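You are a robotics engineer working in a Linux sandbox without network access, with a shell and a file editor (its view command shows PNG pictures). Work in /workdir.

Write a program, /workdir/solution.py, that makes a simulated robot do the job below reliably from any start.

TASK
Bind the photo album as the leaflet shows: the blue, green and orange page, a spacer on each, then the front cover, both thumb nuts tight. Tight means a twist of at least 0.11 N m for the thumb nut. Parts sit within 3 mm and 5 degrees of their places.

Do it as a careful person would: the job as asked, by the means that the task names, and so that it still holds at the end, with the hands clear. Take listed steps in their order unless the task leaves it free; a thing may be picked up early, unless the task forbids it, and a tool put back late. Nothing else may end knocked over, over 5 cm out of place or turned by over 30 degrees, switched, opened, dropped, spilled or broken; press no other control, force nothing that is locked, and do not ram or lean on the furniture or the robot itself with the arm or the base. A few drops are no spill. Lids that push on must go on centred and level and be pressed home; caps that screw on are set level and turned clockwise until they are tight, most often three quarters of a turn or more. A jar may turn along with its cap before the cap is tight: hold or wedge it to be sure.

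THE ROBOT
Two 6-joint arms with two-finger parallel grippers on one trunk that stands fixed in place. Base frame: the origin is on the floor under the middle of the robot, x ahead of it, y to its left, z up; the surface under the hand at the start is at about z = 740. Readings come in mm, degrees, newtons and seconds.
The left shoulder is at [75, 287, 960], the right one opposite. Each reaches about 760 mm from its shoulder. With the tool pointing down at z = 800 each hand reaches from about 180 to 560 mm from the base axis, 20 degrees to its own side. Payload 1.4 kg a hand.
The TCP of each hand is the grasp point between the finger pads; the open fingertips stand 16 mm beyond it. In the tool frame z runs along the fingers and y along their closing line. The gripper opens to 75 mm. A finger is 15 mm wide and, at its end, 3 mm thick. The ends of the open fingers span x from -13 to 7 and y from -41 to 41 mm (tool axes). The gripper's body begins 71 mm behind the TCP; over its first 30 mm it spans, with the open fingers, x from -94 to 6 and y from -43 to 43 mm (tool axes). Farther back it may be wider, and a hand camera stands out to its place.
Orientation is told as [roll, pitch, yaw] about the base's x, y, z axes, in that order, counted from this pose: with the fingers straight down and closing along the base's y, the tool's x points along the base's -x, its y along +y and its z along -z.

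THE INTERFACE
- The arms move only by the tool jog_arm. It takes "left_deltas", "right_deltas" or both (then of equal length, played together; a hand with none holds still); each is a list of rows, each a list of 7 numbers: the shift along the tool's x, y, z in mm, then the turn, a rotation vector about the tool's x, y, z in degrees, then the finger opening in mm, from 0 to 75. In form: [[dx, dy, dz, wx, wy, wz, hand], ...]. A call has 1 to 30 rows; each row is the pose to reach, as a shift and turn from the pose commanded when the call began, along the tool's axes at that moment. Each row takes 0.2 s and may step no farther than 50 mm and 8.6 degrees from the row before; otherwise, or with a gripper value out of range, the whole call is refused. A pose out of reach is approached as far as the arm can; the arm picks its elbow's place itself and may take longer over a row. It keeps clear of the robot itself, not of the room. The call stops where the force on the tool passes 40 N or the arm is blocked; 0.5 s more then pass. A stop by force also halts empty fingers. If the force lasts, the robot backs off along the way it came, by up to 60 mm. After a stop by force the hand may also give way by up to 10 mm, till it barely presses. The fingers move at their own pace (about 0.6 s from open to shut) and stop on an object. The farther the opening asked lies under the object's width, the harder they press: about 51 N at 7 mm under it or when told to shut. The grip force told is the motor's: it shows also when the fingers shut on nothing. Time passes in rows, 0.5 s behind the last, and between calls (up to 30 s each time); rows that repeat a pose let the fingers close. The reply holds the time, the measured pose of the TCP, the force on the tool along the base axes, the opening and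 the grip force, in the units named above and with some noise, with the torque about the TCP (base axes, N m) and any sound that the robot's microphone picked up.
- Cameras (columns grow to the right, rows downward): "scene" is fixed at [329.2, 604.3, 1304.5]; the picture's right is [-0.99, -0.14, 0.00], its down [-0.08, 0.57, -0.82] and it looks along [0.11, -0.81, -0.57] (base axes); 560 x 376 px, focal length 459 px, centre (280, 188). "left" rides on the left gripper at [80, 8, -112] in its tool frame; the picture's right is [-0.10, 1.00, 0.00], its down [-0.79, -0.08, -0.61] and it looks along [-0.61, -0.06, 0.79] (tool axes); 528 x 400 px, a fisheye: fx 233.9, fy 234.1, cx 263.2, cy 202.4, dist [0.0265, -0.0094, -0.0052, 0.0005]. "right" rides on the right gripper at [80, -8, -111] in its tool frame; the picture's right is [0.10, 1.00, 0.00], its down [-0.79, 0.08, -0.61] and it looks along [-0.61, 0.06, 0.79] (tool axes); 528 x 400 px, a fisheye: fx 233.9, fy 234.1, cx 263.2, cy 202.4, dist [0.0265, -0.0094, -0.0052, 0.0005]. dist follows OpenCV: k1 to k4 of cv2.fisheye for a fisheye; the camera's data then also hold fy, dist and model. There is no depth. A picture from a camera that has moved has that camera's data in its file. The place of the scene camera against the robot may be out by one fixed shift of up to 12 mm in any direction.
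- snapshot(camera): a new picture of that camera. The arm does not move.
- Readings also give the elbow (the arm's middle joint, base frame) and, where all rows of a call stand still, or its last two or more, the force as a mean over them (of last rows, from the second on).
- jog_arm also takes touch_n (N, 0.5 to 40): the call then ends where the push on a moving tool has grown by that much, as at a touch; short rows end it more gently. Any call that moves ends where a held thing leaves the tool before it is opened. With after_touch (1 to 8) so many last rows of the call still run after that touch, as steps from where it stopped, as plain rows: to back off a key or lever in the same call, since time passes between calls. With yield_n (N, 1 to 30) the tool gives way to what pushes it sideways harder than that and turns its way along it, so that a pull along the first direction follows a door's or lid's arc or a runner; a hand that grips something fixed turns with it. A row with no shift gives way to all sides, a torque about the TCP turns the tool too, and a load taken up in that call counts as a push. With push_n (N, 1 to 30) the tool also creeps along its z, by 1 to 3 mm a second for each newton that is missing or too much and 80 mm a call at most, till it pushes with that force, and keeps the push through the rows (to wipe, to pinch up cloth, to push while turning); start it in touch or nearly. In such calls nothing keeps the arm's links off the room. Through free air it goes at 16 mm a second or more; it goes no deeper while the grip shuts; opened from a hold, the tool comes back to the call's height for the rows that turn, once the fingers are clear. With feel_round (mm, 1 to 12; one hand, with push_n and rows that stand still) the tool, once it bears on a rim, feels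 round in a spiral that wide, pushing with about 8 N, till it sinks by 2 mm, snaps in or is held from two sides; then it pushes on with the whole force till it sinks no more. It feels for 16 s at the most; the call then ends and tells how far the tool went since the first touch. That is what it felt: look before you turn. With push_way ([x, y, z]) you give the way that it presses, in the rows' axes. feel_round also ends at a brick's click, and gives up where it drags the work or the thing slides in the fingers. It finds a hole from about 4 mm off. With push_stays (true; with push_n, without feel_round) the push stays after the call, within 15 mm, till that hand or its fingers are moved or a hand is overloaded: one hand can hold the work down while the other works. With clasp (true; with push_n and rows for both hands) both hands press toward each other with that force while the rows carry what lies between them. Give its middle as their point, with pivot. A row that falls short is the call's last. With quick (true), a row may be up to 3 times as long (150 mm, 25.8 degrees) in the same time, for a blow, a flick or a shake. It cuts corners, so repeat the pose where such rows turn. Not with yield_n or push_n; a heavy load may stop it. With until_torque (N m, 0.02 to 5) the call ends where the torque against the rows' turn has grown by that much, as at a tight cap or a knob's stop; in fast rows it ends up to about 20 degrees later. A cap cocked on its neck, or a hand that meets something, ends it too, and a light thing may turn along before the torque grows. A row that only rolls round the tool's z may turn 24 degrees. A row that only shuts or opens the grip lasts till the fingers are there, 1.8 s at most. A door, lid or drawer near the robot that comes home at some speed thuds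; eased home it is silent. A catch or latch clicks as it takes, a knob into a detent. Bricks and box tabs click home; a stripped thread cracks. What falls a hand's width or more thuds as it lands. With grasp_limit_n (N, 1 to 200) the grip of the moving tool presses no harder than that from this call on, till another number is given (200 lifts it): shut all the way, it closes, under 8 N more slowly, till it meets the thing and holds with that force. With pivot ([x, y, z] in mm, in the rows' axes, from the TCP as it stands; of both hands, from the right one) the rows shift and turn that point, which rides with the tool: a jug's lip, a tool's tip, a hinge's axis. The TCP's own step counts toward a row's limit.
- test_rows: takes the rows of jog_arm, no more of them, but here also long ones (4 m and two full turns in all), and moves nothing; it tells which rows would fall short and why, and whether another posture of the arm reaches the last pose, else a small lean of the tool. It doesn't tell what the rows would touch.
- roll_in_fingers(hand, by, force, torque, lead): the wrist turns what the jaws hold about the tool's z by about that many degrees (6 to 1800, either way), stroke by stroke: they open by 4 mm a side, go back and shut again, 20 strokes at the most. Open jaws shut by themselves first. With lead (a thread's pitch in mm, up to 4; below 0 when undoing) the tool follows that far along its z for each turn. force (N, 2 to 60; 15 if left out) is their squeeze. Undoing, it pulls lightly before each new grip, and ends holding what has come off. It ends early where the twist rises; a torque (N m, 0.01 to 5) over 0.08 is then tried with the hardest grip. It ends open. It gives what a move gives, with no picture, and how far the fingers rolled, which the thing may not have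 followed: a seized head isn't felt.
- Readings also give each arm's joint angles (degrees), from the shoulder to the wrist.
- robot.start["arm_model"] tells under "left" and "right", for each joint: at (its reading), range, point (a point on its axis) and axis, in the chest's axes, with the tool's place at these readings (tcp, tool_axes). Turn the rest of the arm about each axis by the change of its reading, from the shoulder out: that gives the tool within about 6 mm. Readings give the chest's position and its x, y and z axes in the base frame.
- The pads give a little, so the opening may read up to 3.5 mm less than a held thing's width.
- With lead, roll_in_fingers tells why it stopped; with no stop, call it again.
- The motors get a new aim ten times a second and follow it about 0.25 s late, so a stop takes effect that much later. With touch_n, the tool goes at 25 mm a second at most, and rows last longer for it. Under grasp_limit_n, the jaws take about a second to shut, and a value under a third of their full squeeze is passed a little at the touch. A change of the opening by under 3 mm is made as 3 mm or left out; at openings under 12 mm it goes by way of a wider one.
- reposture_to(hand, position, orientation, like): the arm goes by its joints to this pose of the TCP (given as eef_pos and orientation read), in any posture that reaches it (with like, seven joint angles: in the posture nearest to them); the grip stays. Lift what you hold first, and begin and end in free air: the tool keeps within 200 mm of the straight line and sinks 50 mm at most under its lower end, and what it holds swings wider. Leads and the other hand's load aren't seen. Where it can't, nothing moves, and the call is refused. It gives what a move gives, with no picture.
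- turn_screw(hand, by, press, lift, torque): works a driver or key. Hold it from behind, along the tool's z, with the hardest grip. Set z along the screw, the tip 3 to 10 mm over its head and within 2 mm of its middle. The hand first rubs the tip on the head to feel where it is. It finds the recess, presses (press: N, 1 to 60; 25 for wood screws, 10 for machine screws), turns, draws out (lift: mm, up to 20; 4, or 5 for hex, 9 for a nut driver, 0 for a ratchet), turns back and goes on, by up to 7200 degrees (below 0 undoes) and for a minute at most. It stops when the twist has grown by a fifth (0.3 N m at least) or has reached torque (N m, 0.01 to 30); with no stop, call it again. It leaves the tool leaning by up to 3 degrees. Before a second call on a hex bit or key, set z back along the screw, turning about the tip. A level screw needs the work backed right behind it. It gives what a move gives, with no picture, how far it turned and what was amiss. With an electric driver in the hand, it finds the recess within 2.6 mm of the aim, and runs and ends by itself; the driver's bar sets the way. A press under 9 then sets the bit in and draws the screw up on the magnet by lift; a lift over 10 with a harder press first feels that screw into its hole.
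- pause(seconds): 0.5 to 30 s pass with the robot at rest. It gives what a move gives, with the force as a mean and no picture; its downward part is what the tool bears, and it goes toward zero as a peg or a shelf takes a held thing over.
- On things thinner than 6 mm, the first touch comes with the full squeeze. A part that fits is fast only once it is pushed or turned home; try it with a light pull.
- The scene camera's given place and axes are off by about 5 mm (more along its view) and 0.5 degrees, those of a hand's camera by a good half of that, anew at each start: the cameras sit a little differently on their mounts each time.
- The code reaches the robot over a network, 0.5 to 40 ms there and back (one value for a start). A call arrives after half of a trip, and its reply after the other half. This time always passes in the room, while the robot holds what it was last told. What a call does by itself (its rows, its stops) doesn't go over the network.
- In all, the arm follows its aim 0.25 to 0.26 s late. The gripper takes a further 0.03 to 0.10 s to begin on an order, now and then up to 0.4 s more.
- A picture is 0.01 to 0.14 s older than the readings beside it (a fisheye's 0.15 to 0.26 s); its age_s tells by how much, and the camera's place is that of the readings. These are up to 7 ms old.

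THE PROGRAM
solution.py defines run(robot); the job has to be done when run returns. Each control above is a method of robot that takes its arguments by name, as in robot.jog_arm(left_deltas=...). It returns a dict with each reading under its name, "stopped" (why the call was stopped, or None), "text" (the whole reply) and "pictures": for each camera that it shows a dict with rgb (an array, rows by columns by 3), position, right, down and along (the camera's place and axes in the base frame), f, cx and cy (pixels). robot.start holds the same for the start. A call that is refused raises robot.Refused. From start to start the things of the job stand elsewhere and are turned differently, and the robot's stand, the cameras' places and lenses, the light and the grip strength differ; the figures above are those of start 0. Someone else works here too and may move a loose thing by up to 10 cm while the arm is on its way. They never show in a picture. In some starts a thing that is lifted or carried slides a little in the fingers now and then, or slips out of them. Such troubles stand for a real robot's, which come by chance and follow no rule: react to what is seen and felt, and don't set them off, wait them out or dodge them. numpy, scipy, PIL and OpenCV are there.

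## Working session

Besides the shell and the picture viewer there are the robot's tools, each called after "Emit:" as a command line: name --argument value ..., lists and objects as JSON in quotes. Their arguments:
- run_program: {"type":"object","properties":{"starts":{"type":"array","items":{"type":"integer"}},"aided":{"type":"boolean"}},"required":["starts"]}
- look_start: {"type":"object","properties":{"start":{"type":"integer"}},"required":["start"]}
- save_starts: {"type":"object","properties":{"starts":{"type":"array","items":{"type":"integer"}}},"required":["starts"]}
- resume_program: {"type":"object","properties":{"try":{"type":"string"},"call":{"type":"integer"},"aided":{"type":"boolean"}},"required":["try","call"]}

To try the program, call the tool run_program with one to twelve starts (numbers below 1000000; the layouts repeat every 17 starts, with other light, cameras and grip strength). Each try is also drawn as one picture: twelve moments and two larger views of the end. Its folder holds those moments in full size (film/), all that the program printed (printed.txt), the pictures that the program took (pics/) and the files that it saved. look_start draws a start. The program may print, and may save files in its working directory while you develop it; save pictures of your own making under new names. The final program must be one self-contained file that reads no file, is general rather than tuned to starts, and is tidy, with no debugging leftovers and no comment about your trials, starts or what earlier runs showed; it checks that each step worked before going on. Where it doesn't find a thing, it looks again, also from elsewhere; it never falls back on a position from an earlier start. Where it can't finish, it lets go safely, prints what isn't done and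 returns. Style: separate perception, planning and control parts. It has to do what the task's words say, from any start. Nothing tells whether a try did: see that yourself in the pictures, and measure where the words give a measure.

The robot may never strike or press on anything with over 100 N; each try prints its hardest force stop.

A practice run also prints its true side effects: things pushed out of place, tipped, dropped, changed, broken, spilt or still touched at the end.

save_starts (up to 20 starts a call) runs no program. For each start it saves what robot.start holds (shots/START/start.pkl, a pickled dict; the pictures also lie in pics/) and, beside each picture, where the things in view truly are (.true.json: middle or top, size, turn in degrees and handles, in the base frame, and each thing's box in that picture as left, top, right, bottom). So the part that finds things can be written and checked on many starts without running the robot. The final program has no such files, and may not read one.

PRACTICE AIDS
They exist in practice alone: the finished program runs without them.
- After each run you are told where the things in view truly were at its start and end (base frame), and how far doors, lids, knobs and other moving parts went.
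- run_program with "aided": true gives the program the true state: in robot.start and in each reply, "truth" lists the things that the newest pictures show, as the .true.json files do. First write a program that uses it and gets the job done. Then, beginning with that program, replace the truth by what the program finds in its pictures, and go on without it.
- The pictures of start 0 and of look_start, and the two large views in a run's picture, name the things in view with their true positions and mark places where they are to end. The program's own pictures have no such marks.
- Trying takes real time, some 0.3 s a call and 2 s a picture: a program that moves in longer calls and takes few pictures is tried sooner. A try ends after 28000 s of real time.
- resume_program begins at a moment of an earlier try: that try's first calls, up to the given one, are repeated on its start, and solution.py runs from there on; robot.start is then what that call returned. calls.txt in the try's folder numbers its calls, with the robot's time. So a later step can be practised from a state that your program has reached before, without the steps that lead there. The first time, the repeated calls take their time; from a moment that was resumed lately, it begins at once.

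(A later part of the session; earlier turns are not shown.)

```bash
cd /workdir/dev; sed -n 900,1380p ../solution.py
```

```text
    def without(self, name):
        return {other: pose for other, pose in self.poses.items() if other != name}

    def goal(self, name):
        back = self.poses['back']
        return flat_pose(back[0, 3], back[1, 3], MAT_Z, yaw_of(back)) @ flat_pose(*ALBUM[name])

    def on_posts(self, name):
        """Whether a part is threaded on. A nut goes on only a little way, and cannot stand on a tip by itself."""
        if name not in ALBUM:
            return False
        misses = hole_misses(kind_of(name), self.poses[name], self.goal(name))
        depth = POST_TOP - ALBUM[name][2] - misses[:, 2].max()
        least = 1.8 if kind_of(name) != 'nut' else 0.8 if name == self.held else -3.0
        return np.linalg.norm(misses[:, :2], axis=1).max() < 2.8 and depth > least

    def height(self, name):
        """How far a part's holes are above their places."""
        return hole_misses(kind_of(name), self.poses[name], self.goal(name))[:, 2].max()

    def in_place(self, name):
        return self.on_posts(name) and (kind_of(name) == 'nut' or -3.0 < self.height(name) < 1.8)

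    def spread_at_rest(self, name):
        """How far a part that is not held may be from its noted pose."""
        return THREADED if self.on_posts(name) else LYING if tilt_of(self.poses[name]) < 0.01 else LEANING

    def put(self, name, pose):
        """Notes a part's pose; one that lies nearly flat on what is under it is taken to do so exactly."""
        self.poses[name] = pose
        if name != self.held:
            underside = apply(pose, footprint(kind_of(name), -3))
            level = Relief(self.without(name)).under(underside).max()
            if np.abs(underside[:, 2] - level).max() < 2.4:
                self.poses[name] = flat_pose(pose[0, 3], pose[1, 3], level, yaw_of(pose))

    def hold(self, name, arm, lower=0.0):
        """Notes a part as held where it is, or that much lower. The fingers centre a nut better than pictures tell."""
        pose = inverse(arm.pose) @ shifted(self.poses[name], z=-lower)
        self.held = name
        self.in_hand = self.as_gripped = shifted(pose, y=-pose[1, 3]) if kind_of(name) == 'nut' else pose
        self.follow(arm)

    def watched(self):
        """The held part, if it is large enough for each picture to tell how it sits in the fingers."""
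        return [self.held] if self.held and kind_of(self.held) != 'nut' else []

    def note_grip(self, arm):
        self.in_hand = inverse(arm.pose) @ self.poses[self.held]
        slip = difference(self.in_hand, self.as_gripped)
        if np.linalg.norm(slip[:3]) > 1.8 or np.linalg.norm(slip[3:]) > 2.5:
            self.as_gripped = self.in_hand

    def slide_of_nut(self, picture, camera):
        """Roughly how far the held nut has slid down. Its rims look alike, so several depths are tried."""
        search, noted = Search(picture, camera, self.without(self.held), self.held), self.poses[self.held]
        pose = search.best(search.fitted(shifted(noted, z=-depth), THREADED, sought=False) for depth in (0, 4, 8))
        return 0.0 if pose is None else noted[2, 3] - pose[2, 3]

    def follow(self, arm):
        """Carries the held part along with the arm's readings."""
        if self.held:
            self.poses[self.held] = arm.pose @ self.in_hand

    def seek(self, picture, camera, name):
        """Looks for a part on the posts, then where it was last seen and everywhere else; tells if it is found."""
        search = Search(picture, camera, self.without(name), name)
        pose = search.on_posts(self.goal(name), self.on_posts(name)) if name in ALBUM else None
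        if pose is None:
            pose = search.anywhere(self.poses[name])
        if pose is not None:
            self.put(name, pose)
            self.unsure.remove(name)
        return pose is not None

    def compare(self, picture, arm, spreads, needed, sought):
        """Fits the arm's camera and the parts in `spreads` to a picture, more widely if the room or a `needed`
        part does not match at once. Gives the room's support, the fit, and the parts that it does not bear out."""
        room = [name for name in self.poses
                if name != self.held and (name in (*spreads, 'board', 'back') or name not in self.unsure)]
        poses = {name: self.poses[name] for name in room}
        if self.held:
            poses[self.held] = arm.pose @ self.as_gripped
        first, results = Fit.MEDIUM if arm.bias.knows(arm.joints) else Fit.COARSE, []
        for levels, camera_spread, slack in ((first, CAMERA_NEAR, 1), (Fit.WIDE, CAMERA_FAR, 4)):
            free = {'camera': camera_spread, **dict.fromkeys(self.stacked, STACKED)}
            free.update({name: spread_for(name, spread) * (slack if name in needed and spread is not THREADED else 1)
                         for name, spread in spreads.items()})
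            fit = Fit(picture, arm.camera, poses, free, levels, held=self.held)
            count, support = fit.support(*room)
            unseen = {name for name in spreads if not confirmed(fit, name, sought)}
            results.append((support if count > 150 else 0.0, fit, unseen))
            if results[-1][0] > 0.46 and not unseen.intersection(needed):
                break
        return max(results, key=lambda result: result[0] - 0.1 * len(result[2].intersection(needed)))

    def update(self, picture, arm, spreads, needed=(), sought=False):
        """Keeps what a picture bears out of the arm's pose, the held part and the parts in `spreads`;
        gives the names of the parts that it does not bear out."""
        self.poses.update({name: self.goal(name) for name in self.stacked})
        spreads = {**spreads, **dict.fromkeys(self.watched(), GRIPPED)}
        support, fit, unseen = self.compare(picture, arm, spreads, needed, sought)
        if support < 0.38:
            board = find_board(picture, arm.camera, self.layout())
            if board is not None and np.linalg.norm((board - self.poses['board'])[:3, 3]) < 50:
                arm.bias.learn(arm.joints, self.poses['board'] @ inverse(board) @ arm.camera, arm.gripper.mount)
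                support, fit, unseen = self.compare(picture, arm, spreads, needed, sought)
        if support < 0.38:
            self.unsure.add('board')
            raise Trouble('the board is not where it was')
        arm.bias.learn(arm.joints, fit.camera, arm.gripper.mount)
        for name in spreads.keys() - unseen:
            self.put(name, fit.poses[name])
        if self.watched() and self.held not in unseen:
            self.note_grip(arm)
        self.follow(arm)
        return unseen


# ======================================================================
# Planning: the arm's kinematics
# ======================================================================

class Chain:
    """The six moving joints of an arm. For its clearance the hand counts as a few balls (tool frame)."""
    HAND, BALL_RADIUS = ((80, 0, -112), (-75, 0, -90), (0, 41, -90), (0, -41, -90), (0, 22, 0), (0, -22, 0)), 19.0
    TRUNK_EDGE, SHOULDER_RADIUS = (170.0, 850.0), 62.0

    def __init__(self, model, chest):
        self.used = [k for k, axis in enumerate(model['axis']) if np.any(axis)]
        self.zero = np.array(model['at'])[self.used]
        self.low, self.high = np.array(model['range'])[self.used].T
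        self.points = apply(chest, np.array(model['point'])[self.used])
        axes = np.array(model['axis'])[self.used] @ chest[:3, :3].T
        self.axes = axes / np.linalg.norm(axes, axis=1, keepdims=True)
        self.tool = chest @ pose_of(Rotation.from_matrix(np.array(model['tool_axes']).T).as_matrix(), model['tcp'])

    def unfold(self, joints):
        """The tool's pose and its Jacobian (mm and degrees per degree)."""
        turns = Rotation.from_rotvec(self.axes * (joints - self.zero)[:, None], degrees=True).as_matrix()
        carried, points, axes = np.eye(4), [], []
        for point, axis, rotation in zip(self.points, self.axes, turns):
            points.append(apply(carried, point))
            axes.append(carried[:3, :3] @ axis)
            carried = carried @ pose_of(rotation, point - rotation @ point)
        tool = carried @ self.tool
        return tool, np.vstack([np.radians(np.cross(axes, tool[:3, 3] - points)).T, np.transpose(axes)])

    def forward(self, joints):
        return self.unfold(joints)[0]

    def clearance(self, joints):
        """How far the hand keeps from the robot's trunk and from the arm's own shoulder."""
        balls = apply(self.forward(joints), self.HAND)
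        to_trunk = np.linalg.norm(np.maximum(balls[:, ::2] - self.TRUNK_EDGE, 0), axis=1)
        to_shoulder = np.linalg.norm((balls - self.points[0])[:, :2], axis=1) - self.SHOULDER_RADIUS
        return min(*to_trunk, *to_shoulder) - self.BALL_RADIUS

    def solve(self, target, joints):
        """The joint angles for a pose, sought from `joints` on; None where it is out of reach."""
        weight = np.array([1, 1, 1, 3, 3, 3.0])
        for _ in range(40):
            tool, jacobian = self.unfold(joints)
            error = difference(target, tool) * weight
            if np.abs(error).max() < 0.005:
                return joints
            jacobian = jacobian * weight[:, None]
            step = np.linalg.solve(jacobian.T @ jacobian + 1e-3 * np.eye(6), jacobian.T @ error)
            joints = joints + step * min(1.0, 20 / np.abs(step).max())
        return None


class Bias:
    """What lies between the joints' readings and the tool's true pose, learnt from the hand's camera:
    an offset of each joint, a shift of the whole arm, and the rest that the last picture left."""
    PRIOR = np.array([2, 2, 2, 2, 2, 4, 14, 14, 3.0]) ** -2.0
    NOISE = np.array([1.5, 1.5, 1.5, 0.3, 0.3, 0.3])

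    def __init__(self, chain):
        self.chain, self.views = chain, []
        self.offsets, self.shift, self.rest = np.zeros(6), np.zeros(3), np.zeros(6)

    def true_pose(self, joints):
        return nudged(shifted(self.chain.forward(joints + self.offsets), *self.shift), self.rest)

    def joints_for(self, pose, near):
        joints = self.chain.solve(shifted(nudged(pose, -self.rest), *-self.shift), near + self.offsets)
        return None if joints is None else joints - self.offsets

    def knows(self, joints):
        """Whether the last picture was taken near this posture."""
        return bool(self.views) and np.abs(self.views[-1][0] - joints).max() < 12

    def learn(self, joints, camera, mount):
        self.views = [view for view in self.views if np.abs(view[0] - joints).max() > 6] + [(joints, camera)]
        for _ in range(2):
            information, pull = np.diag(self.PRIOR), -self.PRIOR * np.r_[self.offsets, self.shift]
            for angles, seen in self.views:
                tool, jacobian = self.chain.unfold(angles + self.offsets)
                jacobian = np.c_[jacobian, np.eye(6, 3)] / self.NOISE[:, None]
                information += jacobian.T @ jacobian
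                pull += jacobian.T @ (difference(seen @ inverse(mount), shifted(tool, *self.shift)) / self.NOISE)
            step = np.linalg.solve(information, pull)
            self.offsets, self.shift = self.offsets + step[:6], self.shift + step[6:]
        self.rest = np.zeros(6)
        self.rest = difference(camera @ inverse(mount), self.true_pose(joints))

    def strain(self, pose):
        """How awkward a pose is for the arm; infinite where it is out of reach or nearly so."""
        joints = self.joints_for(pose, self.chain.zero)
        if joints is None:
            return np.inf
        margin = np.minimum(joints - self.chain.low, self.chain.high - joints).min()
        elbow, clearance = joints[2], self.chain.clearance(joints)
        if margin < 7 or elbow < 36 or clearance < 8:
            return np.inf
        return np.sum(np.maximum(0, ((75 - elbow) / 20, (25 - margin) / 12, (25 - clearance) / 10)) ** 2)


# ======================================================================
# Planning: grasps, carries, places to put things down, and views
# ======================================================================

FINGERTIP = 15.6
TRAVEL_Z = MAT_Z + POST_TOP + 47
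FINGER_ROOM, LEAST_ROOM = 18.0, 8.0
LEANS, TURNING_LEANS = (0, 7, 14, 21, 28, 35, -10), (0, 7, 14)

# For each kind: the handle's middle on the face that it stands on, its width, the yaws at which the
# fingers can close on it, and the turns about the upright that make no difference to the part.
Handle = namedtuple('Handle', 'foot width yaws turns')
HANDLES = {
    'blue': Handle((-12, -4, 3), 26.0, range(0, 360, 15), (0,)),
    'green': Handle((-12, -4, 3), 24.5, range(0, 360, 90), (0,)),
    'orange': Handle((-12, -4, 3), 26.0, range(30, 360, 60), (0,)),
    'front': Handle((13, -8, 4), 38.0, (0, 180), (0,)),
    'spacer': Handle((0, 0, 0), 18.0, (0, 180), (0, 180)),
    'nut': Handle((0, 0, 1.5), 20.0, range(0, 360, 30), range(0, 360, 30)),
}

# An arm takes a part with a grasp and brings it to `end`, which is on the posts or on the way there.
Carry = namedtuple('Carry', 'cost arm grasp end')


def grasp_pose(kind, yaw, lean):
    """The tool's pose in a part's frame, with the fingertips just clear of the face under the handle."""
    rotation = tool_rotation(0, -lean, yaw)
    contact = np.array([1.3 + 0.1 * lean, 0, FINGERTIP])
    lowest = min((rotation @ ((x, 0, FINGERTIP) - contact))[2] for x in (-3.9, 6.8))
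    return pose_of(rotation, np.add(HANDLES[kind].foot, (0, 0, 1.0 - lowest)) - rotation @ contact)


def raised(tool):
    return shifted(tool, z=max(0.0, TRAVEL_Z - tool[2, 3]))


@cache
def hand_underside(width, room):
    """Points under the camera and the fingers, which widen upward, as they open by `room` round a handle."""
    x, y = np.mgrid[-46:10:2, -room / 2:24:2].reshape(2, -1)
    z = np.minimum(np.interp(x + 1.5, *Gripper.PAD_EDGE[::-1, ::2].T), np.interp(y - 1.5, *Gripper.BACK_EDGE[:, 1:].T))
    finger = np.c_[x, y + (width + room) / 2, z]
    camera = [(x, y, -85) for x in range(60, 106, 3) for y in range(-36, 37, 3)]
    return np.vstack([finger, finger * (1, -1, 1), camera])


def hindered(relief, kind, tool, room):
    """Whether something stands where the fingers or the camera are to be."""
    points = apply(tool, hand_underside(HANDLES[kind].width, room))
    return np.any(relief.under(points) > points[:, 2] + 1.0)


def free_racks(relief, kind):
    """Poses at which a page or a cover can lie on a rack."""
    poses = [relief.board @ flat_pose(x, y, RACK_HEIGHT, yaw) for x, y in RACKS for yaw in range(0, 360, 30)]
    return [pose for pose in poses if kind not in ('nut', 'spacer')
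            and relief.under(apply(pose, footprint(kind))).max() < pose[2, 3] + 0.5]


def free_mat(relief, kind):
    """Poses at which a part can lie on the bare mat, with room round it."""
    inner, outer = footprint(kind), footprint(kind, 16 if kind in ('nut', 'spacer') else 5)
    poses = [relief.board @ flat_pose(x, y, 0, yaw) for x in range(-115, 116, 15) for y in range(-280, 281, 15)
             for yaw in ((0,) if kind == 'nut' else (0, 90))]
    return [pose for pose in poses if relief.under(apply(pose, outer)).max() < MAT_Z + 0.5
            and relief.under(apply(pose, inner)).min() > MAT_Z - 0.5]


def grasp_costs(arms, kind, pose, relief=None):
    """{(arm, yaw, lean): cost} of the grasps with which a part can be reached at this pose, and lifted."""
    costs = {}
    for yaw in HANDLES[kind].yaws:
        for lean in LEANS:
            tool = pose @ grasp_pose(kind, yaw, lean)
            quarters = abs(heading_of(tool)) / 90
            extra = max(quarters, quarters ** 2) + (tilt_of(tool) / 20) ** 2
            if relief and hindered(relief, kind, tool, FINGER_ROOM):
                extra += 20 if hindered(relief, kind, tool, LEAST_ROOM) else 4
            for arm in arms:
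                strain = arm.bias.strain(tool)
                if strain < np.inf:
                    strain += arm.bias.strain(raised(tool))
                if strain < np.inf:
                    costs[arm, yaw, lean] = strain / 2 + extra
    return costs


def step_aside(scene, kind, tool):
    """The shift from a pose over the posts to one at which the held part does not hide their tips from the camera."""
    if kind == 'nut':
        return turn([0, 0, heading_of(tool)]) @ (17, 0, 0)
    return scene.poses['back'][:3, :3] @ (0, -30, 0)


def threading_costs(arms, scene, name):
    """The costs of the grasps with which a part can be put on the posts, and a nut be given a quarter turn."""
    kind, goal, costs = kind_of(name), scene.goal(name), {}
    reachable = grasp_costs(arms, kind, goal)
    for (arm, yaw, lean), cost in reachable.items():
        tool = goal @ grasp_pose(kind, yaw, lean)
        can_turn = lean in TURNING_LEANS and all((arm, (yaw - by) % 360, lean) in reachable for by in (30, 60, 90))
        aside = raised(shifted(tool, *step_aside(scene, kind, tool)))
        if (kind != 'nut' or can_turn) and arm.bias.strain(aside) < np.inf:
            costs[arm, yaw, lean] = cost + (max(0, lean - 14) / 5) ** 2
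    return costs


def best_carry(kind, at_start, at_end, end):
    best = Carry(np.inf, None, None, None)
    for (arm, yaw, lean), cost in at_start.items():
        for twist in HANDLES[kind].turns:
            total = cost + at_end.get((arm, (yaw + twist) % 360, lean), np.inf)
            if total < best.cost:
                best = Carry(total, arm, grasp_pose(kind, yaw, lean), end @ flat_pose(0, 0, 0, twist))
    return best


def plan_carry(arms, scene, name, failed):
    """The next carry that brings a part towards its goal, and whether it ends there. Where no grasp of
    either hand suits both ends, the part is put down on the way, to be taken anew. Grasps like those of
    the `failed` carries count as worse."""
    kind, start, goal = kind_of(name), scene.poses[name], scene.goal(name)
    relief = Relief(scene.without(name))
    at_start = grasp_costs(arms, kind, start, None if scene.on_posts(name) else relief)
    for (arm, yaw, lean), carry in product(at_start, failed):
        unlike = np.linalg.norm(difference(grasp_pose(kind, yaw, lean), carry.grasp)[3:])
        at_start[arm, yaw, lean] += 2.0 * (arm is carry.arm) * np.exp(-unlike / 20)
    at_goal = threading_costs(arms, scene, name)
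    best, direct = best_carry(kind, at_start, at_goal, goal), True
    detour = 4.0
    if best.cost > detour + min(at_start.values(), default=0) + min(at_goal.values(), default=0):
        on_mat = sorted(free_mat(relief, kind),
                        key=lambda pose: max(np.linalg.norm((pose[:3, 3] - arm.chain.points[0])[:2]) for arm in arms))
        for place in free_racks(relief, kind) + on_mat[:24:3]:
            at_place = grasp_costs(arms, kind, place)
            first, second = best_carry(kind, at_start, at_place, place), best_carry(kind, at_place, at_goal, goal)
            if first.cost + second.cost + detour < best.cost:
                best, direct = first._replace(cost=first.cost + second.cost + detour), False
    if best.arm is None:
        raise Trouble(f'no hand can bring {name} to its place')
    return best, direct


def nearest_rest(arm, scene):
    """The nearest free place at which an arm can put down what it holds."""
    here, kind = scene.poses[scene.held], kind_of(scene.held)
    relief = Relief(scene.without(scene.held))
    places = [place @ flat_pose(0, 0, 0, twist) for place in free_racks(relief, kind) + free_mat(relief, kind)
              for twist in HANDLES[kind].turns]
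    for place in sorted(places, key=lambda place: np.linalg.norm(difference(place, here))):
        tool = place @ inverse(scene.in_hand)
        if arm.bias.strain(tool) + arm.bias.strain(raised(tool)) < 8:
            return place
    raise Trouble(f'there is no place to put down {scene.held}')


class Turning:
    """How a hand turns a nut: in strokes from the `first` heading to the `last`, fingertips clear of the cover."""

    def __init__(self, arm, seat, lean, first=0.0, last=0.0):
        self.arm, self.seat, self.lean, self.first, self.last = arm, seat, lean, first, last

    def tool(self, heading):
        return flat_pose(*self.seat[:2, 3], self.seat[2, 3] + 2.0, heading) @ grasp_pose('nut', 0, self.lean)

    def arc(self, start, end, pace):
        return [self.tool(heading) for heading in np.linspace(start, end, int(abs(end - start) / pace) + 2)[1:]]


def plan_turning(arms, seat):
    headings, options = np.arange(-165, 166, 15), []
    for arm in arms:
        for lean in TURNING_LEANS:
            tools = [Turning(arm, seat, lean).tool(heading) for heading in headings]
            strains = np.array([arm.bias.strain(tool) + arm.bias.strain(raised(tool)) for tool in tools]) / 2
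            options += [(strains[k:k + count].max() + (lean / 7) ** 2 - count,
                         Turning(arm, seat, lean, headings[k + count - 1], headings[k]))
                        for count in range(7, 14) for k in range(len(headings) - count + 1)]
    cost, turning = min(options, key=lambda option: option[0])
    if cost == np.inf:
        raise Trouble('no hand can turn the nut')
    return turning


def plan_view(arms, point, height):
    """An arm and a tool pose `height` above the mat, from which the camera looks past the fingertips at a point."""
    options = []
    for arm in arms:
        for yaw in range(-60, 61, 20):
            for lean in (0, 12, 24, -12, -24):
                rotation = tool_rotation(0, -lean, yaw)
                sight = rotation @ -arm.gripper.mount[:3, 3]
                tool = pose_of(rotation, (point[0], point[1], MAT_Z) + sight * height / sight[2])
                options.append((arm.bias.strain(tool) + abs(yaw) / 60 + (lean / 14) ** 2, arm, tool))
    cost, arm, tool = min(options, key=lambda option: option[0])
    if cost == np.inf:
        raise Trouble(f'no camera can be aimed at {np.round(point[:2])}')
    return arm, tool


def search_points(scene, name, attempt):
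    """Where to look for a part, with the fingertips a little beyond it: round where it was last seen,
    beginning elsewhere at each attempt, and then all over the board."""
    near = scene.poses[name][:3, 3] + np.roll([(60, 0, 0), (40, 90, 0), (40, -90, 0), (-20, 0, 0)], -attempt, axis=0)
    return [*near, *apply(scene.poses['board'], [(x, y, 0) for y in (0, -260, 260) for x in (-40, 120)])]


# ======================================================================
# Control: one arm
# ======================================================================

class Arm:
    """Moves an arm to true poses. Its joints stick, so exact poses are come at with a run-up from one side."""
    LAG = np.array([0.11, 0.45, 0.3, 0.35, 0.32, 0.19])
    RUN_UP = np.array([0.8, 1.6, 1.6, 1.6, 1.2, 1.0])
    TOUCH = 4.5  # N

    def __init__(self, robot, side):
        self.robot, self.side = robot, side
        chest = pose_of(np.array(robot.start['chest axes']).T, robot.start['chest position'])
        self.chain = Chain(robot.start['arm_model'][side], chest)
        self.bias = Bias(self.chain)
        self.note(robot.start)
        self.aim, self.grip, self.sense, self.sag = self.joints, 75.0, np.ones(6), np.zeros(6)
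        self.parked = False
        picture = Picture(robot.start['pictures'][side])
        self.first_view = picture, self.opening
        self.gripper = Gripper(inverse(self.chain.forward(self.joints)) @ picture.told_pose)

    def note(self, reply):
        told = pose_of(tool_rotation(*reply[f'{self.side}_orientation']), reply[f'{self.side}_eef_pos'])
        rounded = np.array(reply[f'{self.side}_joint angles'])[self.chain.used]
        exact = self.chain.solve(told, rounded)
        self.joints = rounded if exact is None else exact
        self.opening = reply[f'{self.side}_opening']
        self.force = np.array(reply[f'{self.side}_wrist_force'])
        self.twist = reply[f'{self.side}_ft_torque'][2]

    @property
    def pose(self):
        return self.bias.true_pose(self.joints)

    @property
    def camera(self):
        return self.pose @ self.gripper.mount

    def picture(self):
        picture = Picture(self.robot.snapshot(camera=self.side)['pictures'][self.side])
        self.gripper.mask(picture, self.opening)
        return picture

    def joints_for(self, pose):
        """The joint angles to command for a pose, with allowance for how the arm has lately sagged."""
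        joints = self.bias.joints_for(pose, self.chain.zero)
        if joints is None or np.any(joints < self.chain.low) or np.any(joints > self.chain.high):
            raise Trouble(f'the {self.side} arm does not reach {np.round(pose[:3, 3])}')
        return joints - self.sag

    def send(self, aims, expected=None, **options):
        """Plays one row for each set of joint angles. Gives True if the `expected` stop came."""
        self.parked = False
```

```bash
cd /workdir/dev; sed -n 1380,1860p ../solution.py
```

```text
        self.parked = False
        for first in range(0, len(aims), 30):
            command = inverse(self.chain.forward(self.aim))
            steps = [command @ self.chain.forward(aim) for aim in aims[first:first + 30]]
            rows = [[*map(float, np.r_[step[:3, 3], rotvec_of(step)]), float(self.grip)] for step in steps]
            try:
                reply = self.robot.jog_arm(**{f'{self.side}_deltas': rows}, **options)
            except self.robot.Refused as refusal:
                raise Trouble(f'the {self.side} arm refused a move: {refusal}')
            self.note(reply)
            stop = reply['stopped'] or ('fell short of a pose' if 'out of reach' in reply['text'] else None)
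            self.aim = self.joints if stop else aims[first + len(rows) - 1]
            if stop and expected and expected in stop:
                return True
            if stop:
                raise Trouble(f'the {self.side} arm {stop}')
        return False

    def line(self, start, end, pace):
        """Joint angles, row by row, that take the TCP straight from one posture to another at `pace` mm a row."""
        poses = [self.chain.forward(joints) for joints in np.linspace(start, end, 5)]
        way = (poses[-1] - poses[0])[:3, 3]
        angle = sum(np.linalg.norm(difference(b, a)[3:]) for a, b in zip(poses, poses[1:]))
        count = int(np.ceil(max(np.linalg.norm(way) / pace, angle / 5.5, np.abs(end - start).max() / 5, 1)))
        shares = np.arange(1, count) / count
        if pace > 10:
            shares = (shares + 0.5 - 0.5 * np.cos(np.pi * shares)) / 2
        aims = []
        for share in shares:
            between = start + share * (end - start)
            aim = self.chain.solve(pose_of(self.chain.forward(between)[:3, :3], poses[0][:3, 3] + share * way), between)
            aims.append(between if aim is None else aim)
        return aims + [end]

    def aims_for(self, poses):
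        """Joint angles to command for a row of poses, each a little beyond by what the joint will lag."""
        aims, last = [], self.aim
        for pose in poses:
            joints = self.joints_for(pose)
            aims.append(joints + self.LAG * np.tanh((joints - last) / 0.5))
            last = joints
        return aims

    def go(self, legs):
        """Goes through (joint angles, pace) legs and comes to rest."""
        aims = [self.aim]
        for aim, pace in legs:
            aims += self.line(aims[-1], aim, pace)
        self.send(aims[1:] + aims[-1:])

    def move(self, *poses, pace=28.0):
        self.go([(aim, pace) for aim in self.aims_for(poses)])

    def settle(self, pose, via=()):
        """Comes down on a pose in free air so that each joint's friction acts the same way every time."""
        joints = self.joints_for(pose)
        rise = self.joints_for(shifted(pose, z=8)) - joints
        self.sense = np.r_[1, np.sign(rise[1:4]), 1, 1]
        aim = joints - self.LAG * self.sense
        above = aim + rise + self.RUN_UP * self.sense
        self.go([(on_way, 28.0) for on_way in self.aims_for(via)] + [(above, 20.0)] * 3 + [(aim, 2.5)])
        if self.force[2] > self.TOUCH:
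            self.sag = np.zeros(6)
            raise Trouble(f'the {self.side} hand has come down on something')
        drift = self.joints - joints - self.sag
        self.sag = np.clip(self.sag + drift * (0.4 if np.abs(drift).max() < 0.6 else 0.8), -3.0, 3.0)

    def sink(self, pose, pace=2.0):
        """Goes on downward after settle()."""
        self.go([(self.joints_for(pose) - self.LAG * self.sense, pace)])

    def set_grip(self, opening):
        self.grip = opening
        self.send([self.aim] * 2)

    def swing(self, poses, grip, **options):
        """Sets the grip, then goes quickly through poses that are a row apart."""
        self.grip = grip
        return self.send([self.aim] + self.aims_for(poses), quick=True, **options)

    def rise(self):
        here = self.pose
        if here[2, 3] < TRAVEL_Z - 3:
            self.move(shifted(here, z=min(15, TRAVEL_Z - here[2, 3])), raised(here), pace=10)

    def park(self):
        if not self.parked:
            outward = 1 if self.side == 'left' else -1
            self.move(raised(self.pose), pose_of(tool_rotation(0, 0, 20 * outward), (270, 400 * outward, 960)))
            self.parked = True


# ======================================================================
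# Control: the job
# ======================================================================

class Job:
    ATTEMPTS = 10
    VIEW_HEIGHT = 170.0
    TWIST = 0.2  # N m; well over what counts as tight, since the reading is coarse

    def __init__(self, robot):
        self.robot = robot
        self.arms = [Arm(robot, 'left'), Arm(robot, 'right')]
        self.scene = Scene()
        self.tried, self.searches = {name: [] for name in ALBUM}, dict.fromkeys(KIT, 0)
        self.turned = {'nut1': 0.0, 'nut2': 0.0}

    # ---- the order of work

    def steps(self):
        """(what is to be done, the method that tries it once and tells whether it is done, its subject)"""
        steps = [('find the kit', self.find_kit, None)]
        steps += [(f'calibrate the {arm.side} hand', self.calibrate, arm) for arm in self.arms]
        for name in ALBUM:
            steps.append((f'put on {name}', self.put_on, name))
            if kind_of(name) == 'nut':
                steps.append((f'tighten {name}', self.tighten, name))
        return steps + [('try nut1 once more', self.tighten, 'nut1')]

    def run(self, steps):
        while steps and self.persist(*steps[0]):
            steps.pop(0)
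        for arm in sorted(self.arms, key=lambda arm: arm is not self.arm):
            try:
                arm.park()
            except Trouble as trouble:
                print(f'Could not park: {trouble}')
        print('Not done: ' + ', '.join(step[0] for step in steps) if steps else 'The album is bound.')

    def persist(self, what, method, subject):
        for _ in range(self.ATTEMPTS):
            try:
                if method(subject):
                    return True
            except (Trouble, np.linalg.LinAlgError, cv2.error) as trouble:
                print(f'Trying to {what}: {trouble}')
                self.let_go()
        return False

    def let_go(self):
        """Frees the working hand and lifts it clear; a part in mid-air is put down first."""
        arm, scene = self.arm, self.scene
        try:
            arm.set_grip(arm.grip)
            scene.follow(arm)
            if scene.held and arm.opening > 6 and not scene.on_posts(scene.held):
                arm.rise()
                self.put_down(nearest_rest(arm, scene), guided=False)
        except Trouble as trouble:
            print(f'Putting down: {trouble}')
        if scene.held:
            scene.follow(arm)
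            scene.unsure.add(scene.held)
            scene.held = None
        try:
            arm.set_grip(min(75.0, max(arm.grip, arm.opening + 12)))
            arm.rise()
        except Trouble as trouble:
            print(f'Letting go: {trouble}')

    # ---- looking

    def use(self, arm):
        for other in self.arms:
            if other is not arm:
                other.park()
        self.arm = arm
        return arm

    def view(self, arms, point, height):
        arm, tool = plan_view(arms, point, height)
        self.use(arm).grip = 75.0
        arm.move(raised(arm.pose), raised(tool), tool)

    def look(self, name=None, spread=LYING, posts=False):
        """Takes and gives a picture, which has to bear out the part named and any large one that is held."""
        scene = self.scene
        if scene.held and self.arm.opening < 6:
            raise Trouble(f'{scene.held} has left the fingers')
        spreads = {} if name is None else {name: spread}
        needed = [*spreads, *scene.watched()]
        if posts:
            spreads['back'] = BETWEEN_BLOCKS
            needed += ['back'] if scene.held and not scene.stacked else []
        picture = self.arm.picture()
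        for missing in scene.update(picture, self.arm, spreads, needed).intersection(needed):
            scene.unsure.add(missing)
            raise Trouble(f'{missing} is not where it should be')
        return picture

    def find_kit(self, _):
        """Places the board by the pictures of the start, or else by new ones."""
        boards = {}
        for arm in self.arms:
            picture, opening = arm.first_view
            arm.gripper.mask(picture, opening, margin=8)
            board = find_board(picture, picture.told_pose, self.scene.layout())
            if board is not None:
                boards[arm] = board
        if not boards:
            return self.find_board()
        mean = np.mean([(*board[:2, 3], MAT_Z, yaw_of(board)) for board in boards.values()], axis=0)
        self.scene.place_board(flat_pose(*mean))
        for arm, board in boards.items():
            arm.bias.learn(arm.joints, flat_pose(*mean) @ inverse(board) @ arm.camera, arm.gripper.mount)
        return True

    def find_board(self):
        for point in ((430, 0), (400, -160), (400, 160), (520, 0)):
            self.view(self.arms, point, 220.0)
            board = find_board(self.arm.picture(), self.arm.camera, self.scene.layout())
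            if board is not None:
                self.scene.place_board(board)
                self.scene.unsure = set(self.scene.poses) - {'board', *self.scene.stacked}
                return True
        raise Trouble('the board is not in view')

    def calibrate(self, arm):
        """Surveys the kit with a hand's camera, and measures how that camera sits by the fingers in its pictures."""
        scene = self.scene
        self.make_sure('board')
        self.view([arm], scene.poses['back'][:3, 3] + (50, 0, 0), self.VIEW_HEIGHT)
        survey = arm.picture()
        scene.unsure &= scene.update(survey, arm, dict.fromkeys(scene.unsure, LYING), sought=True)
        views = [arm.first_view, (survey, arm.opening)]
        self.view([arm], scene.poses['back'][:3, 3], 75.0)
        for opening in (75.0, 40.0, 20.0):
            arm.set_grip(opening)
            views.append((arm.picture(), arm.opening))
        share = arm.gripper.calibrate(views)
        if share < 0.4:
            arm.gripper.mount = arm.gripper.told_mount
            raise Trouble('the fingers do not show clearly')
        self.look()
        return True

    def make_sure(self, name):
        """Seeks a thing from several sides, unless its place is known."""
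        scene = self.scene
        if name not in scene.unsure:
            return
        if name == 'board':
            self.find_board()
            return
        self.searches[name] += 1
        for point in search_points(scene, name, self.searches[name] - 1):
            try:
                self.view(self.arms, point, self.VIEW_HEIGHT - 30)
            except Trouble as trouble:
                print(f'Looking for {name}: {trouble}')
                continue
            picture = self.arm.picture()
            scene.update(picture, self.arm, {})
            if scene.seek(picture, self.arm.camera, name):
                return
        raise Trouble(f'{name} is nowhere in view')

    # ---- moving the parts

    def put_on(self, name):
        scene = self.scene
        for thing in ('board', 'back', name):
            self.make_sure(thing)
        if not scene.in_place(name):
            carry, direct = plan_carry(self.arms, scene, name, self.tried[name])
            self.tried[name].append(carry)
            self.use(carry.arm)
            self.take(name, carry.grasp)
            if not direct:
                self.put_down(carry.end)
                self.tried[name].clear()
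                return False
            self.thread(inverse(scene.goal(name)) @ carry.end)
        if scene.in_place(name) and kind_of(name) != 'nut':
            scene.stacked.append(name)
        return scene.in_place(name)

    def reach_for(self, name, tool):
        """Brings the open fingers round a part, by sight: first to above the pose that `tool` gives, then down.
        If something low props them up there, they may grip a little higher, unless the part is a nut."""
        arm, spread = self.arm, self.scene.spread_at_rest(name)
        via = [raised(arm.pose), raised(tool())]
        for above, tolerance in ((25.0, 4.5), (0.0, 1.5)):
            for _ in range(4):
                arm.settle(shifted(tool(), z=above), via)
                self.look(name, spread)
                via, miss = (), difference(arm.pose, shifted(tool(), z=above))
                propped = arm.force[2] > 1.5 and 0 < miss[2] < 4.5 and kind_of(name) != 'nut'
                if np.abs(miss[:2 if propped else 3]).max() < tolerance:
                    break
            else:
                raise Trouble(f'the fingers do not get round {name}')

    def take(self, name, grasp):
        arm, scene, kind = self.arm, self.scene, kind_of(name)
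        width = HANDLES[kind].width
        cramped = hindered(Relief(scene.without(name)), kind, scene.poses[name] @ grasp, FINGER_ROOM)
        arm.grip = width + (LEAST_ROOM if cramped and not scene.on_posts(name) else FINGER_ROOM)
        self.reach_for(name, lambda: scene.poses[name] @ grasp)
        arm.set_grip(0.0)
        if not width - 5 < arm.opening < width + 1.5:
            scene.unsure.add(name)
            raise Trouble(f'the grip on {name} is {arm.opening:.0f} mm wide')
        self.look(None if kind == 'nut' else name, scene.spread_at_rest(name))
        scene.hold(name, arm)

    def holding(self, pose):
        """The tool's pose that brings the held part to a pose."""
        return pose @ inverse(self.scene.in_hand)

    def bring_over(self, pose):
        """Carries the held part, level and high over all else, and comes down to a pose in free air."""
        arm, scene, tool = self.arm, self.scene, self.holding(pose)
        arm.rise()
        scene.follow(arm)
        here = scene.poses[scene.held]
        level = raised(self.holding(flat_pose(*here[:3, 3], yaw_of(here))))
        start = level if tilt_of(here) > 8 and arm.bias.strain(level) < np.inf else raised(arm.pose)
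        arm.settle(tool, via=[start, raised(tool)])

    def release(self, pose, spread):
        """Opens the fingers, lifts the hand, and looks whether the part lies at the pose."""
        arm, scene, name = self.arm, self.scene, self.scene.held
        arm.set_grip(HANDLES[kind_of(name)].width + 14)
        scene.held, scene.poses[name] = None, pose
        arm.rise()
        self.look(name, spread, posts=spread is THREADED)

    def put_down(self, place, guided=True):
        self.bring_over(shifted(place, z=8))
        if guided:
            self.look()
        self.arm.sink(self.holding(shifted(place, z=-1)))
        self.release(place, LYING)

    def thread(self, way_round):
        """Puts the held part on the posts, slides it home and lets go; a nut gets its first quarter turn."""
        arm, scene, name = self.arm, self.scene, self.scene.held

        def target(height):
            return shifted(scene.goal(name) @ way_round, z=height)

        if not scene.on_posts(name):
            self.start_on_posts(target, POST_TOP - ALBUM[name][2])
        if kind_of(name) == 'nut':
            pressed = target(THREAD_START - 1)
            arm.move(*[self.holding(pressed @ flat_pose(0, 0, 0, -turned)) for turned in range(15, 91, 15)])
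            self.turned[name] = 0.0
            self.release(target(THREAD_START), THREADED)
        else:
            self.slide_down(target)
            self.release(target(0.0), THREADED)

    def start_on_posts(self, target, tips):
        """Sets the held part's holes over the posts' tips by sight, and lowers it on to them."""
        arm, scene, name = self.arm, self.scene, self.scene.held
        for reach in (2.5, 3.0, 3.5):
            self.bring_over(shifted(target(tips + 10), *step_aside(scene, kind_of(name), self.holding(target(0)))))
            picture = self.look(posts=True)
            slide = scene.slide_of_nut(picture, arm.camera) if kind_of(name) == 'nut' else 0.0
            if slide > 4.5:
                scene.hold(name, arm, lower=slide)
                raise Trouble(f'{name} has slid in the fingers')
            for _ in range(4):
                arm.settle(self.holding(target(tips + 3)))
                self.look()
                misses = hole_misses(kind_of(name), scene.poses[name], target(tips))
                if np.linalg.norm(misses[:, :2], axis=1).max() < 0.8:
                    break
            arm.sink(self.holding(target(tips - 5)), pace=1.0)
            self.look()
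            self.feel_for_posts(target(tips - 4), reach)
            if scene.on_posts(name):
                return
            if kind_of(name) == 'nut' and self.held_by_post():
                scene.hold(name, arm, lower=scene.height(name) - THREAD_START)
                return
        raise Trouble(f'{name} does not go on')

    def feel_for_posts(self, pose, reach):
        """Wiggles a part that stands on the tips. Pressing makes the arm stray, which a second go allows for."""
        scene, name, stray = self.scene, self.scene.held, np.zeros(2)
        for _ in range(2):
            if not scene.on_posts(name):
                self.wiggle(shifted(pose, *-stray), reach)
                self.look()
                stray = hole_misses(kind_of(name), scene.poses[name], pose).mean(0)[:2].clip(-3, 3)

    def held_by_post(self):
        """Draws the held nut sideways and tells whether the post holds it back. A nut that has slid down in the
        fingers seems to stand on the tip when it is on, and lifting it then would lift the album."""
        scene = self.scene
        before = scene.poses[scene.held]
        self.arm.move(self.holding(shifted(before, *scene.poses['back'][:3, :3] @ (0, -14, 0))), pace=2.0)
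        self.look()
        return np.linalg.norm(difference(scene.poses[scene.held], before)[:2]) < 4.0

    def slide_down(self, target):
        """Lowers the held part along the posts in short steps, and works it loose where it catches."""
        arm, scene, name = self.arm, self.scene, self.scene.held
        catches = 0
        while scene.height(name) > 1.2:
            wanted = max(-1.5, scene.height(name) - 12)
            arm.sink(self.holding(target(wanted)))
            scene.follow(arm)
            if wanted < 0 or scene.height(name) > wanted + 3.5:
                self.look()
            if scene.height(name) > max(1.2, wanted + 3.5):
                catches += 1
                if catches > 5:
                    raise Trouble(f'{name} sticks on the posts')
                self.wiggle(target(max(-2.0, scene.height(name) - 4)), 2.5 + 0.5 * catches)
                self.look()

    def wiggle(self, pose, reach):
        """Moves the held part to and fro about a pose that lies a little deeper than it has got."""
        phases = np.linspace(0, 4 * np.pi, 25)
        steps = [(reach * np.sin(a), reach * np.sin(1.5 * a), 0, 0, 0, 0.4 * reach * np.sin(2.5 * a)) for a in phases]
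        self.arm.send(self.arm.aims_for([self.holding(nudged(pose, np.array(step))) for step in steps]))

    # ---- tightening

    def tighten(self, name):
        scene = self.scene
        for thing in ('board', 'back', name):
            self.make_sure(thing)
        if not scene.on_posts(name):
            self.put_on(name)
            return False
        turning = plan_turning(self.arms, scene.goal(name))
        arm = self.use(turning.arm)
        arm.grip = HANDLES['nut'].width + FINGER_ROOM
        self.reach_for(name, lambda: turning.tool(turning.first))
        tight = self.screw(name, turning)
        arm.set_grip(HANDLES['nut'].width + 12)
        arm.rise()
        scene.poses[name] = shifted(scene.goal(name), z=max(0.0, 1 - self.turned[name] / NUT_RUN) * THREAD_START)
        self.look(name, THREADED)
        return tight and (scene.height(name) < 2.0 or self.turned[name] > 0.8 * NUT_RUN)

    def screw(self, name, turning):
        """Runs a nut down with quick strokes, and pulls it up slowly once it resists; tells if it got tight."""
        arm, width = self.arm, HANDLES['nut'].width
        resists = True
        for _ in range(40):
            if not resists:
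                stroke = turning.arc(turning.first, turning.last, 18)
                resists = arm.swing(stroke, 0.0, expected='torque', until_torque=0.12)
            elif self.pull_up(turning):
                return True
            else:
                resists = False
            self.turned[name] += turning.first - heading_of(arm.pose)
            if not width - 5 < arm.opening < width + 1.5:
                raise Trouble('the fingers have lost the nut')
            arm.swing(turning.arc(heading_of(arm.pose), turning.first, 22), width + 10)
        return False

    def pull_up(self, turning):
        """Turns a nut in small steps till the twist, less that of the empty hand, is enough or shows it loose."""
        arm, idle, twists = self.arm, [], []
        for heading in (turning.first - 6, turning.first - 12):
            arm.move(turning.tool(heading))
            idle.append(arm.twist)
        arm.set_grip(0.0)
        for heading in np.arange(turning.first - 20, turning.last, -8):
            arm.move(turning.tool(heading))
            twists.append(arm.twist - np.mean(idle))
            if len(twists) > 1 and min(twists[-2:]) > self.TWIST - 0.04 and np.mean(twists[-2:]) > self.TWIST:
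                return True
            if len(twists) > 4 and np.mean(twists[-3:]) < 0.06:
                break
        return False


def run(robot):
    job = Job(robot)
    job.run(job.steps())
```

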